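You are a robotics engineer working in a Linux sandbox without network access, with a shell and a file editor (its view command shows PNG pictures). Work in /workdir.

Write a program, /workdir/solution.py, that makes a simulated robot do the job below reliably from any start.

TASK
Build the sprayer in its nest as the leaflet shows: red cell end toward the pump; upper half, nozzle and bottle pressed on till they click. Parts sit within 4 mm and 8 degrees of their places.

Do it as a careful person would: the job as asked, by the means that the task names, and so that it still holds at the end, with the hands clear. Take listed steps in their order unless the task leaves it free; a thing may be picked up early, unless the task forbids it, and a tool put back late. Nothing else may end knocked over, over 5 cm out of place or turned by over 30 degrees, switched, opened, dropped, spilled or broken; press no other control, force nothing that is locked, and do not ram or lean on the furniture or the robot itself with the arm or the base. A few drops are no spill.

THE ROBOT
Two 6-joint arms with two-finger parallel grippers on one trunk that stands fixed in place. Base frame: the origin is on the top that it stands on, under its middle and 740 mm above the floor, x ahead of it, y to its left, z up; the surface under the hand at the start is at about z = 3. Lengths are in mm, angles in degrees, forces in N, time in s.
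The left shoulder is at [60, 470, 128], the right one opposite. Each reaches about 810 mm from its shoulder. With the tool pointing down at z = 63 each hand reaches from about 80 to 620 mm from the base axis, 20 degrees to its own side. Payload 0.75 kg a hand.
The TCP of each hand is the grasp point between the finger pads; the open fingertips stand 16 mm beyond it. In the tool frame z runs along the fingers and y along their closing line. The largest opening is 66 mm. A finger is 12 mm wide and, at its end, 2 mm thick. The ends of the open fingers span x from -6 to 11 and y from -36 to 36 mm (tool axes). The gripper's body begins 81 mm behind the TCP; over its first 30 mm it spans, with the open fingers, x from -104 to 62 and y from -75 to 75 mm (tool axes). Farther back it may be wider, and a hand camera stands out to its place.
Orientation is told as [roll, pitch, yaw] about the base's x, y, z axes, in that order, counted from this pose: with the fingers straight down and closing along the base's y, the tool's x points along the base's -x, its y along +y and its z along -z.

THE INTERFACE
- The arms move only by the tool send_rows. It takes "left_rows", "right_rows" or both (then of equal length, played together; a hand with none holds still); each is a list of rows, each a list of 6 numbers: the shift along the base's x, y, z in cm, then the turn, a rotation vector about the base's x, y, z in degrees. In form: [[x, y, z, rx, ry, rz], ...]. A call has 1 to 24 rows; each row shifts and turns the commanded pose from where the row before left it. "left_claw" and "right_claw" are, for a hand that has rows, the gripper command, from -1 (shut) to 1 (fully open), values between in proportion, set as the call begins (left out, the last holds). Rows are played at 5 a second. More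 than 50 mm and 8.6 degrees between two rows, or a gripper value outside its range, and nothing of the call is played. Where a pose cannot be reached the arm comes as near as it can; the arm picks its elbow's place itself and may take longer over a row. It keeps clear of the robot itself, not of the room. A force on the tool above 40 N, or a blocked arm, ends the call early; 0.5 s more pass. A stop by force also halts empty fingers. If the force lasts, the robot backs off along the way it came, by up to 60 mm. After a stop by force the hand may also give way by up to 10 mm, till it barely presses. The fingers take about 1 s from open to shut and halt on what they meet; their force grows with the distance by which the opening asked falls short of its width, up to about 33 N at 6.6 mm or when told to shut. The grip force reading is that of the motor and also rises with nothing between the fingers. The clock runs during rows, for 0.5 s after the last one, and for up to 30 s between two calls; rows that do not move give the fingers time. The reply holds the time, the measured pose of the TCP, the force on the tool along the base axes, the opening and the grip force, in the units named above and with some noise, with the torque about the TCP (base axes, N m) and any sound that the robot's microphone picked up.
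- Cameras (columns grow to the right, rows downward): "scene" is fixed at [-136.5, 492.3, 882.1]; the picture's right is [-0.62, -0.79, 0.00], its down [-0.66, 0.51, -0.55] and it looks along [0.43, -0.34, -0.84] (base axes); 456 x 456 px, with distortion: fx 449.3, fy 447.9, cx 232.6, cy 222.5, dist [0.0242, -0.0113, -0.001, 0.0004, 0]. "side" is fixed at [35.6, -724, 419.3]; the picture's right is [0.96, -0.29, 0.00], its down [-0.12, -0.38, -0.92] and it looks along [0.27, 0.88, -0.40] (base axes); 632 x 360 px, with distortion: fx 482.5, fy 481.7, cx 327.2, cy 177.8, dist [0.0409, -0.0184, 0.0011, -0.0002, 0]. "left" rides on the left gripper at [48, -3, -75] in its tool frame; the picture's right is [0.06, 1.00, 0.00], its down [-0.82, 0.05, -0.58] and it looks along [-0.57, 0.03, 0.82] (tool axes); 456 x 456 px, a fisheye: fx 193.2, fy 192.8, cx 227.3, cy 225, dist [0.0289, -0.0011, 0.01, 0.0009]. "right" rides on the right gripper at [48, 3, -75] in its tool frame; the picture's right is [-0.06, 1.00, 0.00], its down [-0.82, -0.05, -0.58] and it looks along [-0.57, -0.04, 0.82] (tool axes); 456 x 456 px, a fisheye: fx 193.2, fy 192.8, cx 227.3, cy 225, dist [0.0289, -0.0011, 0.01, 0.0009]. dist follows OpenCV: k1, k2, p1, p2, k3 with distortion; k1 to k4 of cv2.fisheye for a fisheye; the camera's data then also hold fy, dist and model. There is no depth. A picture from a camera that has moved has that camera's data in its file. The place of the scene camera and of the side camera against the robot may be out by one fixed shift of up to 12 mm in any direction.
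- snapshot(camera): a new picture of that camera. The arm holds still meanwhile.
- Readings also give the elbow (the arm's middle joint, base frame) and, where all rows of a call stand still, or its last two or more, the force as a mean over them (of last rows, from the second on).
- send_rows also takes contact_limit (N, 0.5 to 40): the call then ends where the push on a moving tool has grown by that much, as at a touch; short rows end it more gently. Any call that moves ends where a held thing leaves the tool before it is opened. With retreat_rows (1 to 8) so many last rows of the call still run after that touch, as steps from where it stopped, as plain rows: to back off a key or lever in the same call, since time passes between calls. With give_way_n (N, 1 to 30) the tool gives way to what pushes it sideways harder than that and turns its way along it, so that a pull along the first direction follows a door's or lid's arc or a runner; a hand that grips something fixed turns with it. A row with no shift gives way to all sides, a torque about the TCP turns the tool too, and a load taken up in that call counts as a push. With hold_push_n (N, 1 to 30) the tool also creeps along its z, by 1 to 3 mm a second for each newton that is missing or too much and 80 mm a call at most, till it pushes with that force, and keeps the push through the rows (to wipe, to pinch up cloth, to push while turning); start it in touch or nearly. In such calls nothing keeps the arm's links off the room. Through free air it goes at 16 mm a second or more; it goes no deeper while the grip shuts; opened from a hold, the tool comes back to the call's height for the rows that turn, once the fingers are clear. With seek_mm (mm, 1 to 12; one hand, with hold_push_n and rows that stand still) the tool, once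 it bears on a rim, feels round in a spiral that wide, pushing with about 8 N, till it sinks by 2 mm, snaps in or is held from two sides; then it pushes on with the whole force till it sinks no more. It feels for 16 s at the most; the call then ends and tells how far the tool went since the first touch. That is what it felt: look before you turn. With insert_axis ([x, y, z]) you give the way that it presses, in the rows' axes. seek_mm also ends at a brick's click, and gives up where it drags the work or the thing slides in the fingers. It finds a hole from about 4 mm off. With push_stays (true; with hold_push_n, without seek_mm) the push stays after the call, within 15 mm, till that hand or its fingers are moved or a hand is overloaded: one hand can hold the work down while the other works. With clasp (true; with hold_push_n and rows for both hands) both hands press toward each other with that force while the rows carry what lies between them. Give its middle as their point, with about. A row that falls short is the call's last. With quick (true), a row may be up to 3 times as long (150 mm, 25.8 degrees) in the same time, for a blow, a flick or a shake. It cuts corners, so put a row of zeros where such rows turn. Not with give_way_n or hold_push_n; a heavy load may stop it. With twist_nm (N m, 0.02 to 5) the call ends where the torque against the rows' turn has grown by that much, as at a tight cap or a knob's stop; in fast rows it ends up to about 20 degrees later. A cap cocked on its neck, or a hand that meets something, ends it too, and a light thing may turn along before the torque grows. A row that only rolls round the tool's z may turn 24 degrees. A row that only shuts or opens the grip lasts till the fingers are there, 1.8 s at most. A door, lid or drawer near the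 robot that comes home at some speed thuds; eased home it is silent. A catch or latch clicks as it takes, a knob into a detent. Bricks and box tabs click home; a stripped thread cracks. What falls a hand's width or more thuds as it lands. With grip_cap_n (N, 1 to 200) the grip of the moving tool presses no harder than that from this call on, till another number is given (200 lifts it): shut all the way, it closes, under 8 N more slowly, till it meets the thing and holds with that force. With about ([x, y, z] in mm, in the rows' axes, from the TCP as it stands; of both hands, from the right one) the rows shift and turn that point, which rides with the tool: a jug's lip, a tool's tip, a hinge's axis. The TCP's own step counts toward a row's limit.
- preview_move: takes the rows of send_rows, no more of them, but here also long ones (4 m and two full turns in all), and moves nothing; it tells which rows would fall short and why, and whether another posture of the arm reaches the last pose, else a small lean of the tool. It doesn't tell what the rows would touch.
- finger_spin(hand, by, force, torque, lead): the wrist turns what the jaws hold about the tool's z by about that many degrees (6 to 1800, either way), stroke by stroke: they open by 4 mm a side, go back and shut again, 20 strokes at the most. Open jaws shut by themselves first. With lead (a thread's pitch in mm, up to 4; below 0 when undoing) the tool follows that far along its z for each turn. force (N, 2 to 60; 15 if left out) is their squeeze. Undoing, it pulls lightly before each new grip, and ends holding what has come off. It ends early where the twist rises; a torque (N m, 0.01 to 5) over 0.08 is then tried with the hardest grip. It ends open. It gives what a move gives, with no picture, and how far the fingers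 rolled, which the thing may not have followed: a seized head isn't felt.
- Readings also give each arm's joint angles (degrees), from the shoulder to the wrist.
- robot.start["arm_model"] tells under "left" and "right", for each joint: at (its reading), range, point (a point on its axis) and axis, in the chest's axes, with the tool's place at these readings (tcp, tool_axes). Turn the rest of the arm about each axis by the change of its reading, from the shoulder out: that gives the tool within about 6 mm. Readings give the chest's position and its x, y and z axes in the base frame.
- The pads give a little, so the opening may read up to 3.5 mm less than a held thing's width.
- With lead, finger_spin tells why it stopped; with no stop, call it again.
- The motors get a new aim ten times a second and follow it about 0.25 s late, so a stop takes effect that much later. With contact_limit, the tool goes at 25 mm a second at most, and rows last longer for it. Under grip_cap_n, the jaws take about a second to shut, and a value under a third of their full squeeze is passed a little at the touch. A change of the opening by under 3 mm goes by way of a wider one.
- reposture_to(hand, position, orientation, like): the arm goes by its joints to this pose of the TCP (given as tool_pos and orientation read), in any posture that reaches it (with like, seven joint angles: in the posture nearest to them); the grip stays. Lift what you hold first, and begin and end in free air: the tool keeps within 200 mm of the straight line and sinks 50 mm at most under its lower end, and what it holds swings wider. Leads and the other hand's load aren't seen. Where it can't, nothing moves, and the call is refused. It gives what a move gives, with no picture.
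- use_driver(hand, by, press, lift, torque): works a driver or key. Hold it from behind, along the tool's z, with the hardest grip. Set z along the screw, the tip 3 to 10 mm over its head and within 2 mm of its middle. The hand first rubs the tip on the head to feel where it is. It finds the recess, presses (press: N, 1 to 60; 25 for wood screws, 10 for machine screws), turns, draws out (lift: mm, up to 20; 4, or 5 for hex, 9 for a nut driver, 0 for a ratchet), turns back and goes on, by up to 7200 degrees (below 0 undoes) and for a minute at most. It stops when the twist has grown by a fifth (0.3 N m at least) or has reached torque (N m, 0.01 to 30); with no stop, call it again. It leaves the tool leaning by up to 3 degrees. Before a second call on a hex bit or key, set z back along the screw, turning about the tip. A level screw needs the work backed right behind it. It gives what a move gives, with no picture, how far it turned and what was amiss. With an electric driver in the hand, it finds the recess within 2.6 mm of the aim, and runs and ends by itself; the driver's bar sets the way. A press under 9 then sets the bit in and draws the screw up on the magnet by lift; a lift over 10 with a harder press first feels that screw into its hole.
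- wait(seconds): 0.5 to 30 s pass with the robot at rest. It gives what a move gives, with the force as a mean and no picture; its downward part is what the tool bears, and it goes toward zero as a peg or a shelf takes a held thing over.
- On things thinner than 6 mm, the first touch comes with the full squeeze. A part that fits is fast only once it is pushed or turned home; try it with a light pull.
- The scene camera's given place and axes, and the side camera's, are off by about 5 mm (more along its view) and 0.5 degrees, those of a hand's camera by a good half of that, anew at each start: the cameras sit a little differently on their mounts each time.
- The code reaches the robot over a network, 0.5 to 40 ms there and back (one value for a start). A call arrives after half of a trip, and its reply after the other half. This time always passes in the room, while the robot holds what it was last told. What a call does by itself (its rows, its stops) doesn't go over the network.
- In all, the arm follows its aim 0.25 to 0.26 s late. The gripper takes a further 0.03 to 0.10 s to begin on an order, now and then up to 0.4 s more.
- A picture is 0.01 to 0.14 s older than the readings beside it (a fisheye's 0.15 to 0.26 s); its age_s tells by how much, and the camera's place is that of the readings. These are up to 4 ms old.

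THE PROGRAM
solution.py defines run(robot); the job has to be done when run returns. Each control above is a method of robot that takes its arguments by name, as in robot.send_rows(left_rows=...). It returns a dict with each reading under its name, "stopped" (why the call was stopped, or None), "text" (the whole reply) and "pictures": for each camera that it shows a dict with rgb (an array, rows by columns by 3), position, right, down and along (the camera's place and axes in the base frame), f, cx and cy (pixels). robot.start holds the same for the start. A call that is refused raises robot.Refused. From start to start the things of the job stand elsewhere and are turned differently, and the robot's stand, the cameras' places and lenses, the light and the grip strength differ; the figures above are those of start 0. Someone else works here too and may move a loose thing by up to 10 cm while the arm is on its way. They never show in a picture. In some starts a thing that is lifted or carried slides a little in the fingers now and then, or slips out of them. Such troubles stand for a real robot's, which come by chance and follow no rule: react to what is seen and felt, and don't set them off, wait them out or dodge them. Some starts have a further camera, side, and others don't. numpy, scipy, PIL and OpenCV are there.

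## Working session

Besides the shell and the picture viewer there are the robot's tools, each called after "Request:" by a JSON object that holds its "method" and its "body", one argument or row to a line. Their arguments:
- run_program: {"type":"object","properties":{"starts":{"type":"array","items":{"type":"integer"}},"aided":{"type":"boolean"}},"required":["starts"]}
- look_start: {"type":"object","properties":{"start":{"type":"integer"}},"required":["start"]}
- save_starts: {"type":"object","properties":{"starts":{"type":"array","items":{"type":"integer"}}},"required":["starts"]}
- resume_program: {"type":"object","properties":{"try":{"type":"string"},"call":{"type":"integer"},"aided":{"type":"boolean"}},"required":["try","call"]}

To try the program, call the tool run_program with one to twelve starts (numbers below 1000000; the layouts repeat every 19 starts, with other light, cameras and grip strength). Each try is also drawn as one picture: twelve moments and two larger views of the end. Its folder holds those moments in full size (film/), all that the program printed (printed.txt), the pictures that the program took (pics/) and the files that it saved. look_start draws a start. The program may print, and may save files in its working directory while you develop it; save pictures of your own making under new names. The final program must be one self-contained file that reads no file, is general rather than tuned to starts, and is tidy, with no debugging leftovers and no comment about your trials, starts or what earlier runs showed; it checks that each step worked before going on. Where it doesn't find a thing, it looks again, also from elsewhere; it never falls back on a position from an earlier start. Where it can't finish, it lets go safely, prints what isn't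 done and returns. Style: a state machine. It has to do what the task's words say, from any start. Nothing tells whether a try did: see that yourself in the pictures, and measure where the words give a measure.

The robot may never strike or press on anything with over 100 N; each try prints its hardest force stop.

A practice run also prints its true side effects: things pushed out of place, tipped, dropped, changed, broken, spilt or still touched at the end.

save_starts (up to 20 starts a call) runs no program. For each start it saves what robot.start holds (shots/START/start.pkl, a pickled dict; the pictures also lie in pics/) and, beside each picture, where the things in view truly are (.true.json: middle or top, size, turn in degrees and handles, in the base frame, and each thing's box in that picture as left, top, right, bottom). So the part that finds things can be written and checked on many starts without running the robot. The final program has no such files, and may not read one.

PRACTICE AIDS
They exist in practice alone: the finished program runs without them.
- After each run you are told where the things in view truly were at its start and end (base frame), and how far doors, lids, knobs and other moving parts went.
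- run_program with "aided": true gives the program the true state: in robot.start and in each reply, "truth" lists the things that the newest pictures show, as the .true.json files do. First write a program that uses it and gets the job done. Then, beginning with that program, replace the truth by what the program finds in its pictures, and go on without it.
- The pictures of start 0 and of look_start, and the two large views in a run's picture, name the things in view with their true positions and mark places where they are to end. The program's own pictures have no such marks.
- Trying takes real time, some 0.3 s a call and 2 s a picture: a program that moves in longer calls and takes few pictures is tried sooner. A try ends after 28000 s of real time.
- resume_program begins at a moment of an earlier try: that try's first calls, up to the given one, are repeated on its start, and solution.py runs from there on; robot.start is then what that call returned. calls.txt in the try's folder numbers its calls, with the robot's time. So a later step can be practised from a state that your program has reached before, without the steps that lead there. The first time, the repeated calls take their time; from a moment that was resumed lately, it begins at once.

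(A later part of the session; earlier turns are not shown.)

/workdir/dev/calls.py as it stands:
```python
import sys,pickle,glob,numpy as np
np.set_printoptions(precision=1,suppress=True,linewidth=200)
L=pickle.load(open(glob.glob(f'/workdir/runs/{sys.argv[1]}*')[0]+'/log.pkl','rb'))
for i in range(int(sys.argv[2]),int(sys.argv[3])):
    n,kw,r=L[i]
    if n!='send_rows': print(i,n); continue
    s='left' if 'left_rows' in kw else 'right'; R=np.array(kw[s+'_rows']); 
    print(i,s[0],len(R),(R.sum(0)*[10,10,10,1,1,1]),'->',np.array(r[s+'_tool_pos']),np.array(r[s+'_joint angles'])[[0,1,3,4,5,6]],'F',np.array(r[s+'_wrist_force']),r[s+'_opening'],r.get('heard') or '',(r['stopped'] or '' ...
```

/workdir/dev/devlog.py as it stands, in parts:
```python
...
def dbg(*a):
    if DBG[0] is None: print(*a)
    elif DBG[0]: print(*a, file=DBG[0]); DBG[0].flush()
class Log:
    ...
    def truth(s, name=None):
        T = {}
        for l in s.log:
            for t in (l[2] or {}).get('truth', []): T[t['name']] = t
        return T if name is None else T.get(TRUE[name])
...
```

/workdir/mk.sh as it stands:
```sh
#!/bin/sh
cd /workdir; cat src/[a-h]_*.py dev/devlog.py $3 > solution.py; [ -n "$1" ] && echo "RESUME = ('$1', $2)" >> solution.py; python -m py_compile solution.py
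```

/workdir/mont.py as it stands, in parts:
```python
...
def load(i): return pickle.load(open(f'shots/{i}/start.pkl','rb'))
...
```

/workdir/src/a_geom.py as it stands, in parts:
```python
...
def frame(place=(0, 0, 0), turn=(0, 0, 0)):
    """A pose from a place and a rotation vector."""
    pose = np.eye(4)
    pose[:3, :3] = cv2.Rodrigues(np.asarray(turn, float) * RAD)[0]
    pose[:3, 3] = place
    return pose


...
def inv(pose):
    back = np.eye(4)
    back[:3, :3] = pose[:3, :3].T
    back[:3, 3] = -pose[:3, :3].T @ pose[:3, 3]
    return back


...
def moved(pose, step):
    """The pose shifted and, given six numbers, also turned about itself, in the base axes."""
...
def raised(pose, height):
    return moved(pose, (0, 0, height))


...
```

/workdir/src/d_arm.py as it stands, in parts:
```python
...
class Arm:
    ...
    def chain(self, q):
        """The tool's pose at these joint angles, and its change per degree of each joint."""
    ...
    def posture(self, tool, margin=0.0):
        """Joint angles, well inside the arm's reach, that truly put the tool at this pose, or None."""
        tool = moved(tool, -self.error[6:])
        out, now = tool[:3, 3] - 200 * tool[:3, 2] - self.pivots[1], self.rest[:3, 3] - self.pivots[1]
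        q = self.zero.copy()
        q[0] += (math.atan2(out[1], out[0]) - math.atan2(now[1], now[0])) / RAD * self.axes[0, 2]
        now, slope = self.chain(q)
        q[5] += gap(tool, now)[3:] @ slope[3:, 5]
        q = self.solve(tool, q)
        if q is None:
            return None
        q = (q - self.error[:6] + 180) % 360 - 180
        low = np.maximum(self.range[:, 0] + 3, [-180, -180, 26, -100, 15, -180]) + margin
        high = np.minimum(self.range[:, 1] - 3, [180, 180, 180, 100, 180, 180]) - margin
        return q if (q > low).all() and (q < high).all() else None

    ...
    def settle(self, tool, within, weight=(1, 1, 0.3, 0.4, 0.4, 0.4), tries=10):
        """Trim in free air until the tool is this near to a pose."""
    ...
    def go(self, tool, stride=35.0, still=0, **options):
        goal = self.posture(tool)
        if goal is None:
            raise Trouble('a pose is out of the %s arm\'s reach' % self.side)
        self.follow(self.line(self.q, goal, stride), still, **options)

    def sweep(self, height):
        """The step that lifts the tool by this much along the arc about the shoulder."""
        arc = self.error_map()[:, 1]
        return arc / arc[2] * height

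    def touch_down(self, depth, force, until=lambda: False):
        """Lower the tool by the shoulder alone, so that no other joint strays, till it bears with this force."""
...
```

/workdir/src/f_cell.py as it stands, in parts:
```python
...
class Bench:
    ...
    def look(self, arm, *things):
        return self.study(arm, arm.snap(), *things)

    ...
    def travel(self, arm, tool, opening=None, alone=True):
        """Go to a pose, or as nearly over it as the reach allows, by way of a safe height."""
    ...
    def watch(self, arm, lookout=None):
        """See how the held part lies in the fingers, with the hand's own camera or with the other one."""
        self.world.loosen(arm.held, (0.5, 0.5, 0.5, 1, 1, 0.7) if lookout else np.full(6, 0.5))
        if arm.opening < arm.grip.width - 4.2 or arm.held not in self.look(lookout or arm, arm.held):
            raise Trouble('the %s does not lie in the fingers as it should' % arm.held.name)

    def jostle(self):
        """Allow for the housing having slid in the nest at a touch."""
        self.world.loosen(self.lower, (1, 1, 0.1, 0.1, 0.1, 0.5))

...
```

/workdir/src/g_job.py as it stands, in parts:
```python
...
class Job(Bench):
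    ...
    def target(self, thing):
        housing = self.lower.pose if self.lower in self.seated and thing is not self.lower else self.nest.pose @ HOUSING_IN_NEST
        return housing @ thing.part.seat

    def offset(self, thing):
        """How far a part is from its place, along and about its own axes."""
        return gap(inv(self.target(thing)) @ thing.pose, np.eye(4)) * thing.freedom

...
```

```bash
cd /workdir; grep "OUT\|Err\|Trouble" runs/037*/dbg.txt | sed 's/  */ /g' | cut -c1-150
```

```text
OUT 0 30.62 7.33 [-0.2 -0.9 1.8] [393.0, -70.0, 28.0] [11.0, 45.0] 29.0
OUT 2.5 32.45 3.85 [-0.4 3. 3.6] [393.0, -67.0, 30.0] [13.0, 46.0] 29.0
OUT 4 32.0 7.14 [-0.2 5. 3.8] [394.0, -64.0, 30.0] [13.0, 46.0] 30.0
OUT 5.5 32.27 7.08 [-0.2 7.6 4.1] [395.0, -61.0, 30.0] [13.0, 46.0] 32.0
OUT 7 32.29 9.66 [-0.2 7.7 4.3] [395.0, -61.0, 30.0] [13.0, 47.0] 32.0
OUT 0 30.55 6.43 [-0.4 0.3 2.8] [394.0, -68.0, 28.0] [11.0, 45.0] 31.0
OUT -2 32.83 6.33 [-0.5 -3.2 4.5] [394.0, -71.0, 30.0] [13.0, 47.0] 31.0
OUT -3.5 32.6 8.3 [-0.6 -2.2 4.8] [395.0, -70.0, 30.0] [13.0, 47.0] 31.0
OUT -13 27.58 6.99 [ -0.1 -14.1 -0.4] [395.0, -82.0, 25.0] [8.0, 42.0] 31.0
OUT -13 27.43 6.2 [ -0.2 -13.2 -0.4] [395.0, -81.0, 25.0] [8.0, 42.0] 31.0
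OUT 0 30.21 7.72 [-0.5 0.5 2.6] [395.0, -67.0, 28.0] [11.0, 45.0] 31.0
OUT 1 32.47 9.69 [-0.7 2.4 4.4] [395.0, -66.0, 30.0] [12.0, 47.0] 31.0
OUT -1 30.34 7.06 [-0.5 -0.2 2.6] [395.0, -69.0, 28.0] [11.0, 45.0] 30.0
OUT 0 30.43 6.45 [-0.5 -0.2 2.9] [395.0, -69.0, 28.0] [10.0, 45.0] 30.0
```

```bash
cd /workdir; cat > x1.py <<'E'
def experiment(b):
    arm, thing = b.arm, b.thing; part = thing.part; R = b.robot; out = []
    d = np.array([1., 0, 0]) if thing.name == 'collar' else np.array([0, -1., 0])
    def tool(h, dy=0): return raised(b.target(thing) @ frame(d * dy), h) @ inv(thing.own)
    b.travel(arm, tool(30)); b.watch(arm)
    try:
      for dy in (0, 2, 3, 4.5, 6, 0, -1.5, -3, 0, 1, -1, 0) + (-4.5, -6) * (thing.name == 'collar'):
        arm.go(tool(9), 10, still=2); b.watch(arm)
        arm.go(moved(tool(0, dy), arm.sweep(8)), 5, still=1)
        arm.settle(moved(tool(0, dy), arm.sweep(8)), 0.6, (1, 1, .25, .2, .2, .2))
        arm.touch_down(18, 5); q = arm.q.copy(); f = arm.force[2]; b.jostle(); b.look(arm, thing); T = R.truth(thing.name); Lw = R.truth('lower half')
        out.append((dy, q, f, b.offset(thing)[:3].round(1), T['centre'], T['foot_top_z'], Lw['centre'][:2]))
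    except Trouble as e: dbg('OUT', e)
    for dy, q, *r in out: dbg('OUT', dy, (moved(arm.chain(q + arm.error[:6])[0], arm.error[6:]) @ thing.own)[2, 3].round(2), *r)
E
sed -i 's/\[-180, -180, 26, -100, 15, -180\]) + margin/[-180, -180, 19, -100, 15, -180]) + margin * np.array([1, 1, 3.5, 1, 1, 1])/' src/d_arm.py
./mk.sh 033_start22 250 x1.py; grep "STATE lay collar" runs/033_start24/dbg.txt
```

```text
STATE lay collar call 189
```

Request:
{"method": "resume_program", "body": {
  "try": "033_start22",
  "call": 250,
  "aided": true
}}

```text
start 22: the program ran to its end; ended at 466 s after 150 calls; force stops 0; side effects: sg panel is still touched; picture: runs/038_start22/film.png
truly, at the start (base frame, mm): lower housing half middle [207.0, 248.0, 8.0], turned -96.0 degrees; sprayer pump middle [154.0, -172.0, 18.0], turned 110.0 degrees; purple battery cell middle [276.0, -406.0, 7.0], turned -86.0 degrees; flanged bottle collar middle [130.0, -261.0, 20.0], turned -90.0 degrees; black-keyed switch panel middle [295.0, -224.0, 23.0], turned 0.0 degrees; muzzle plate middle [295.0, -301.0, 23.0], turned 0.0 degrees; upper housing half middle [448.0, 301.0, 10.0], turned 175.0 degrees; spray nozzle middle [234.0, -327.0, 15.0], turned 0.0 degrees; sprayer bottle middle [139.0, -322.0, 24.0], turned -90.0 degrees; sprayer leaflet middle [468.0, -129.0, 133.0], turned -93.0 degrees
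truly, at the end (base frame, mm): lower housing half middle [183.0, -21.0, 18.0], turned -91.0 degrees; sprayer pump middle [243.0, -22.0, 27.0], turned -91.0 degrees; purple battery cell middle [146.0, 60.0, 24.0], turned -92.0 degrees; flanged bottle collar middle [215.0, -79.0, 28.0], turned -91.0 degrees; black-keyed switch panel middle [244.0, 72.0, 28.0], turned -1.0 degrees; muzzle plate middle [241.0, -121.0, 28.0], turned -1.0 degrees; upper housing half middle [448.0, 301.0, 10.0], turned 175.0 degrees; spray nozzle middle [234.0, -327.0, 15.0], turned 0.0 degrees; sprayer bottle middle [139.0, -322.0, 24.0], turned -90.0 degrees; sprayer leaflet middle [468.0, -129.0, 133.0], turned -93.0 degrees
```

```bash
cd /workdir; grep "OUT\|Err\|Trouble" runs/038*/dbg.txt | sed 's/  */ /g' | cut -c1-150; N=$(grep "STATE lay collar" runs/033_start24/dbg.txt | head -1 | awk '{print $NF}'); ./mk.sh 033_start24 $N x1.py
```

```text
OUT 0 28.58 6.41 [ 0.1 -0. 0.9] [243.0, 75.0, 28.0] [11.0, 45.0] [184.0, -19.0]
OUT 2 28.38 13.01 [ 0.1 -0.8 1.2] [244.0, 74.0, 28.0] [11.0, 45.0] [184.0, -19.0]
OUT 3 28.31 12.23 [0. 0. 1.3] [244.0, 74.0, 28.0] [11.0, 45.0] [184.0, -20.0]
OUT 4.5 30.57 10.02 [-0. -2.1 3.7] [244.0, 72.0, 30.0] [13.0, 47.0] [185.0, -20.0]
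OUT 6 30.68 7.65 [ 0.1 -3.2 3.7] [244.0, 69.0, 30.0] [13.0, 47.0] [184.0, -21.0]
OUT 0 28.26 11.28 [-0. 0.2 1.2] [244.0, 73.0, 28.0] [11.0, 45.0] [184.0, -21.0]
OUT -1.5 30.8 7.27 [0. 3.4 3.6] [244.0, 76.0, 30.0] [13.0, 48.0] [184.0, -21.0]
OUT -3 30.8 9.54 [0. 5.6 3.4] [244.0, 78.0, 30.0] [13.0, 47.0] [184.0, -21.0]
OUT 0 28.49 4.74 [-0.5 0.2 1. ] [243.0, 72.0, 28.0] [10.0, 45.0] [183.0, -21.0]
OUT 1 28.3 13.54 [-0.3 0.4 1. ] [244.0, 73.0, 28.0] [10.0, 45.0] [184.0, -21.0]
OUT -1 30.67 8.17 [0.1 3.7 3.3] [244.0, 76.0, 30.0] [13.0, 47.0] [184.0, -21.0]
OUT 0 28.18 9.69 [-0.3 -0.6 0.7] [244.0, 72.0, 28.0] [10.0, 46.0] [183.0, -21.0]
```

```bash
cd /workdir; python dev/calls.py 038_start22 251 285 | cut -c1-160 | sed 's/  */ /g'; grep "settle\|look" runs/038*/dbg.txt | head -12 | sed 's/  */ /g'
```

```text
251 r 17 [-55.6 298.8 10.9 0.5 0.7 -0.6] -> [248.2 72.9 82.6] [71. 54.2 30.6 -0.3 95.9 64.8] F [1.7 5.4 2.5] 5.2 
252 snapshot
253 r 5 [ 5. -3.4 -39.9 -2. 0.3 -0.5] -> [252.1 71.9 49.6] [70.7 55.7 34. -0.6 92.1 64.8] F [1. 4.6 9.1] 5.2 
254 snapshot
255 r 4 [-0.6 3.1 20. 2.5 -0.4 -0.4] -> [251.4 71.5 49.9] [70.7 55.3 34.7 -0.4 91.7 65.2] F [ 3.5 8.8 -1.1] 5.2 
256 r 2 [-0.2 -0.6 1.9 -0.1 0. 0.5] -> [251.6 71.8 49.6] [70.7 55.3 34.9 -0.4 91.5 64.9] F [ 4.6 14.7 -1.1] 5.2 
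257 r 2 [ 0.1 0.2 3. 0.3 -0.1 -0.4] -> [251.3 71.8 53.7] [70.7 54.1 36.2 -0.3 90.6 65.1] F [ 5.8 16. -0.1] 5.2 
258 r 2 [-0.3 -0.9 -1.5 -0.3 0.1 0. ] -> [250.8 70.5 53.9] [70.7 54.1 36.3 -0.3 90.9 65.1] F [-0.7 0. -2.6] 5.2 
259 r 2 [ 1.6 4.6 5.8 1.7 -0.6 0. ] -> [252.2 75.3 57.1] [70.7 53.9 36. -0.2 89.9 65.1] F [ 5.3 14.6 -0.1] 5.2 
260 r 2 [-0.8 -2.4 -0.1 -0.7 0.2 -0. ] -> [251.4 73.7 57.4] [70.7 53.7 36.4 -0.2 90.1 65.1] F [ 5. 15.5 0.1] 5.2 
261 r 2 [ 0. -3.9 -5.9 -1.2 0. -0. ] -> [251. 69.6 55.8] [70.7 53.7 36.8 -0.5 90.9 65.1] F [-1.7 -3.4 -2.9] 5.2 
262 r 2 [-0.6 3. 0.1 0.9 0.2 0. ] -> [251.7 72.3 55.8] [70.7 53.6 36.8 -0.4 90.1 65.1] F [ 2.2 4.8 -0.9] 5.2 
263 r 3 [ -0.4 -1.1 -11.7 -1.1 0.4 -0. ] -> [251.2 72.8 56.1] [70.7 53.9 36.3 -0.2 90.4 65.1] F [ -4.1 -13.3 -1. ] 5.2 
264 r 3 [-0.1 -0.3 -2.7 -0.3 0.1 0. ] -> [251.3 72.4 52.5] [70.7 53.8 37.1 -0.2 89.7 65.1] F [1.2 4.5 2.5] 5.2 
265 r 3 [-0.1 -0.3 -2.7 -0.3 0.1 0. ] -> [250.8 71.7 51.5] [70.7 54. 37. -0.2 89.9 65.1] F [-3.4 -9.6 -0.6] 5.2 
266 r 3 [-0.1 -0.3 -2.7 -0.3 0.1 -0. ] -> [251. 71.5 49.5] [70.7 54. 37.4 -0.2 89.6 65.1] F [-3.3 -9.8 0. ] 5.2 
267 r 3 [-0.1 -0.3 -2.7 -0.3 0.1 0. ] -> [251. 71.4 49.4] [70.6 54. 37.5 -0.2 89.6 65.1] F [ 0.6 -0.8 5. ] 5.2 
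268 r 3 [-0.1 -0.3 -2.7 -0.3 0.1 -0. ] -> [251. 71.6 49.4] [70.6 54.2 36.9 0. 90. 65. ] F [ -5. -10.6 3.6] 5.2 
269 r 3 [-0.1 -0.3 -2.7 -0.3 0.1 -0. ] -> [251. 71.6 49.4] [70.6 54.3 36.8 0. 90.1 64.9] F [ -4.2 -10.4 5.7] 5.2 
270 snapshot
271 r 4 [-1.3 2.2 18. 0.3 -0.5 0.3] -> [250.3 70.8 52.2] [70.7 54.9 35.1 -0.2 91.9 65.1] F [-2.5 -7.8 -1.7] 5.2 
272 snapshot
273 r 4 [ 3.8 -0.7 14.5 2.1 -0.8 0.4] -> [252.5 71.8 55.8] [70.6 53.9 36.4 -0.5 90.4 64.6] F [ 6.1 17.5 -0.1] 5.2 
274 r 2 [-2.6 -1.8 -0.1 -0.5 0.8 -0.3] -> [251.1 69.1 56.5] [70.6 53.7 36.7 -0.4 91.1 64.6] F [ 2.9 6.7 -2.4] 5.2 
275 r 2 [ 0.6 1.8 0. 0.5 -0.2 -0.1] -> [250.1 71.3 58.8] [70.6 53.7 36.2 0.1 91.1 64.8] F [ 1.5 6.2 -0.6] 5.2 
276 r 2 [ 0.8 -2.5 -18.7 -2. 0.2 -0. ] -> [250.9 70.6 55.5] [70.6 53.6 36.9 -0.2 90.5 64.8] F [0.7 0.6 2.7] 5.2 
277 r 3 [-0.1 -0.3 -2.7 -0.3 0.1 -0. ] -> [251.6 70.8 53.6] [70.6 53.8 37. -0.2 90.3 64.8] F [0.6 1.4 2.1] 5.2 
278 r 3 [-0.1 -0.3 -2.7 -0.3 0.1 -0. ] -> [251.7 70.1 49.6] [70.6 54.2 37. -0.4 90.3 64.8] F [-2.4 -4.9 1.3] 5.2 
279 r 3 [-0.1 -0.3 -2.7 -0.3 0.1 0. ] -> [251.5 70.2 49.2] [70.6 54.6 36.1 -0.4 90.9 64.8] F [ 2.4 7.6 10.7] 5.2 
280 r 3 [-0.1 -0.3 -2.7 -0.3 0.1 -0. ] -> [251.5 70.3 49.2] [70.6 54.4 36.6 -0.4 90.5 64.8] F [-3.8 -9.9 5.3] 5.2 
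281 r 3 [-0.1 -0.3 -2.7 -0.3 0.1 0. ] -> [251.5 70.3 49.2] [70.6 54.4 36.6 -0.4 90.5 64.7] F [-2.5 -6.8 8.1] 5.2 
282 r 3 [-0.1 -0.4 -2.7 -0.3 0.1 0. ] -> [251.5 70.5 49.3] [70.6 54.8 35.8 -0.4 91.2 64.7] F [ -4.4 -10.8 9. ] 5.2 
283 snapshot
284 r 3 [-0.6 6.8 39. 3.3 -1.4 0.2] -> [252. 71.5 60.4] [70.6 54.6 34.2 -0.4 92.4 64.7] F [ 0.5 1.7 -3.5] 5.2 
 look 252 r nest 0.85/0.13 lower half 0.84/0.48 switch panel 0.94/0.57
 look 254 r nest 0.96/0.10 lower half 0.73/0.38 switch panel 0.96/0.46
 settle 7 [-0.2 0.5 0.4 -0.2 0. 0.1]
 look 270 r nest 0.96/0.09 lower half 0.80/0.39 switch panel 0.90/0.39
 look 272 r nest 0.97/0.11 lower half 0.82/0.40 switch panel 1.00/0.52
 settle 3 [ 0.3 0.5 0.4 0.4 -0.2 0.1]
 look 283 r nest 1.00/0.10 lower half 0.85/0.39 switch panel 0.93/0.54
 look 285 r nest 0.90/0.10 lower half 0.80/0.40 switch panel 1.00/0.59
 settle 3 [-0.4 -0.6 1.3 -0.2 0.1 0.1]
 look 298 r nest 0.96/0.10 lower half 0.79/0.39 switch panel 0.93/0.54
 look 300 r nest 0.97/0.10 lower half 0.85/0.38 switch panel 0.94/0.57
 settle 0 [-0.2 -0.2 1.1 -0.1 0.1 -0. ]
```

Request:
{"method": "resume_program", "body": {
  "try": "033_start24",
  "call": 189,
  "aided": true
}}

```text
start 24: the program ran to its end; ended at 452 s after 174 calls; force stops 0; side effects: sg collar is still touched; picture: runs/039_start24/film.png
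truly, at the start (base frame, mm): lower housing half middle [367.0, 294.0, 8.0], turned -101.0 degrees; sprayer pump middle [370.0, -22.0, 20.0], turned 140.0 degrees; purple battery cell middle [227.0, -378.0, 7.0], turned 74.0 degrees; flanged bottle collar middle [280.0, -211.0, 20.0], turned -90.0 degrees; black-keyed switch panel middle [445.0, -175.0, 23.0], turned 0.0 degrees; muzzle plate middle [445.0, -251.0, 23.0], turned 0.0 degrees; upper housing half middle [644.0, 303.0, 10.0], turned 29.0 degrees; spray nozzle middle [384.0, -277.0, 15.0], turned 0.0 degrees; sprayer bottle middle [289.0, -272.0, 24.0], turned -90.0 degrees; sprayer leaflet middle [634.0, -70.0, 133.0], turned -90.0 degrees
truly, at the end (base frame, mm): lower housing half middle [334.0, 32.0, 18.0], turned -89.0 degrees; sprayer pump middle [393.0, 31.0, 28.0], turned -89.0 degrees; purple battery cell middle [293.0, 112.0, 23.0], turned -89.0 degrees; flanged bottle collar middle [362.0, -26.0, 31.0], turned -89.0 degrees; black-keyed switch panel middle [445.0, -175.0, 23.0], turned 0.0 degrees; muzzle plate middle [445.0, -251.0, 23.0], turned 0.0 degrees; upper housing half middle [644.0, 303.0, 10.0], turned 29.0 degrees; spray nozzle middle [384.0, -277.0, 15.0], turned 0.0 degrees; sprayer bottle middle [289.0, -272.0, 24.0], turned -90.0 degrees; sprayer leaflet middle [634.0, -70.0, 133.0], turned -90.0 degrees
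```

```bash
cd /workdir; grep "OUT\|Err\|Trouble" runs/039*/dbg.txt | sed 's/  */ /g' | cut -c1-150
```

```text
OUT 0 28.37 8.0 [0.4 0.4 0.3] [366.0, -29.0, 28.0] [13.0, 42.0] [333.0, 29.0]
OUT 2 30.82 9.9 [4.7 0.6 2.7] [369.0, -29.0, 30.0] [16.0, 45.0] [333.0, 29.0]
OUT 3 30.78 7.45 [3.2 0.5 3. ] [368.0, -29.0, 31.0] [16.0, 45.0] [333.0, 29.0]
OUT 4.5 30.86 9.16 [6.4 0.5 3.1] [371.0, -28.0, 31.0] [16.0, 45.0] [333.0, 30.0]
OUT 6 30.89 6.45 [7.2 0.3 3.3] [374.0, -27.0, 31.0] [16.0, 45.0] [334.0, 30.0]
OUT 0 29.76 6.48 [1.2 0.9 2.2] [367.0, -27.0, 29.0] [15.0, 44.0] [333.0, 30.0]
OUT -1.5 28.25 5.51 [ 0.1 -0.1 0.7] [365.0, -29.0, 28.0] [13.0, 43.0] [332.0, 29.0]
OUT -3 31.59 3.88 [-2.6 0. 4. ] [362.0, -29.0, 31.0] [17.0, 46.0] [332.0, 29.0]
OUT 0 28.28 5.94 [ 0.4 -0. 0.4] [365.0, -29.0, 28.0] [13.0, 42.0] [333.0, 29.0]
OUT 1 28.29 7.69 [0.1 0.1 0.4] [365.0, -29.0, 28.0] [13.0, 43.0] [332.0, 29.0]
OUT -1 30.08 3.95 [-0.5 -0.7 2.4] [364.0, -30.0, 30.0] [15.0, 44.0] [332.0, 29.0]
OUT 0 28.06 9.12 [ 0.2 -0. 0.5] [365.0, -29.0, 28.0] [13.0, 42.0] [332.0, 29.0]
OUT -4.5 31.49 6.98 [-4.8 -0. 3.9] [361.0, -27.0, 31.0] [17.0, 46.0] [333.0, 31.0]
OUT -6 31.47 11.71 [-4.9 0.1 3.9] [362.0, -26.0, 31.0] [17.0, 45.0] [334.0, 32.0]
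```

```bash
cd /workdir; python - <<'E'
import pickle,numpy as np
T=pickle.load(open('/workdir/dev/truth.pkl','rb'))
t0={x['name']:x for x in (T[0] if isinstance(T[0],list) else T[0].values())}
print(t0['sprayer pump']); print(t0['purple battery cell'])
for n in ('sprayer pump','purple battery cell'):
    print(n,[ {x['name']:x for x in (T[k] if isinstance(T[k],list) else T[k].values())}[n]['tilt'] for k in range(19)])
for s in (20,22,23,24,25,27):
    L=pickle.load(open(f'/workdir/runs/033_start{s}/log.pkl','rb'))
    for n in ('sprayer pump','purple battery cell'):
        seq=[]
        for i,l in enumerate(L):
            for t in l[2].get('truth',[]):
                if t['name']==n and (not seq or abs(seq[-1][1]-t['tilt'])>3): seq.append((i,t['tilt']))
        print(s,n[:7],seq[:12])
E
```

```text
{'name': 'sprayer pump', 'centre': [370.0, -110.0, 12.0], 'size': [94.0, 24.0, 24.0], 'yaw': -8.0, 'tilt': 90, 'foot_top_z': [0.0, 24.0], 'box': [41, 146, 70, 198]}
{'name': 'purple battery cell', 'centre': [309.0, 49.0, 15.0], 'size': [15.0, 50.0, 14.0], 'yaw': -113.0, 'tilt': 0, 'foot_top_z': [8.0, 22.0], 'box': [104, 110, 120, 145]}
sprayer pump [90, 0, 0, 0, 0, 0, 0, 0, 0, 55, 0, 0, 0, 0, 0, 0, 0, 0, 0]
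purple battery cell [0, 0, 0, 0, 0, 0, 0, 0, 0, 0, 13, 0, 0, 0, 0, 0, 11, 0, 16]
20 sprayer [(0, 0), (108, 64), (133, 60)]
20 purple  [(0, 0), (96, 9), (252, 0), (450, 4), (451, 0)]
22 sprayer [(0, 0), (551, 4), (556, 0)]
22 purple  [(0, 0), (145, 8), (153, 0), (551, 4), (556, 0)]
23 sprayer [(0, 0)]
23 purple  [(0, 0)]
24 sprayer [(0, 0)]
24 purple  [(0, 0), (148, 36)]
25 sprayer [(0, 0), (522, 13), (523, 6)]
25 purple  [(0, 0), (145, 36), (522, 49), (523, 41), (525, 36)]
27 sprayer [(0, 0)]
27 purple  [(0, 0)]
```

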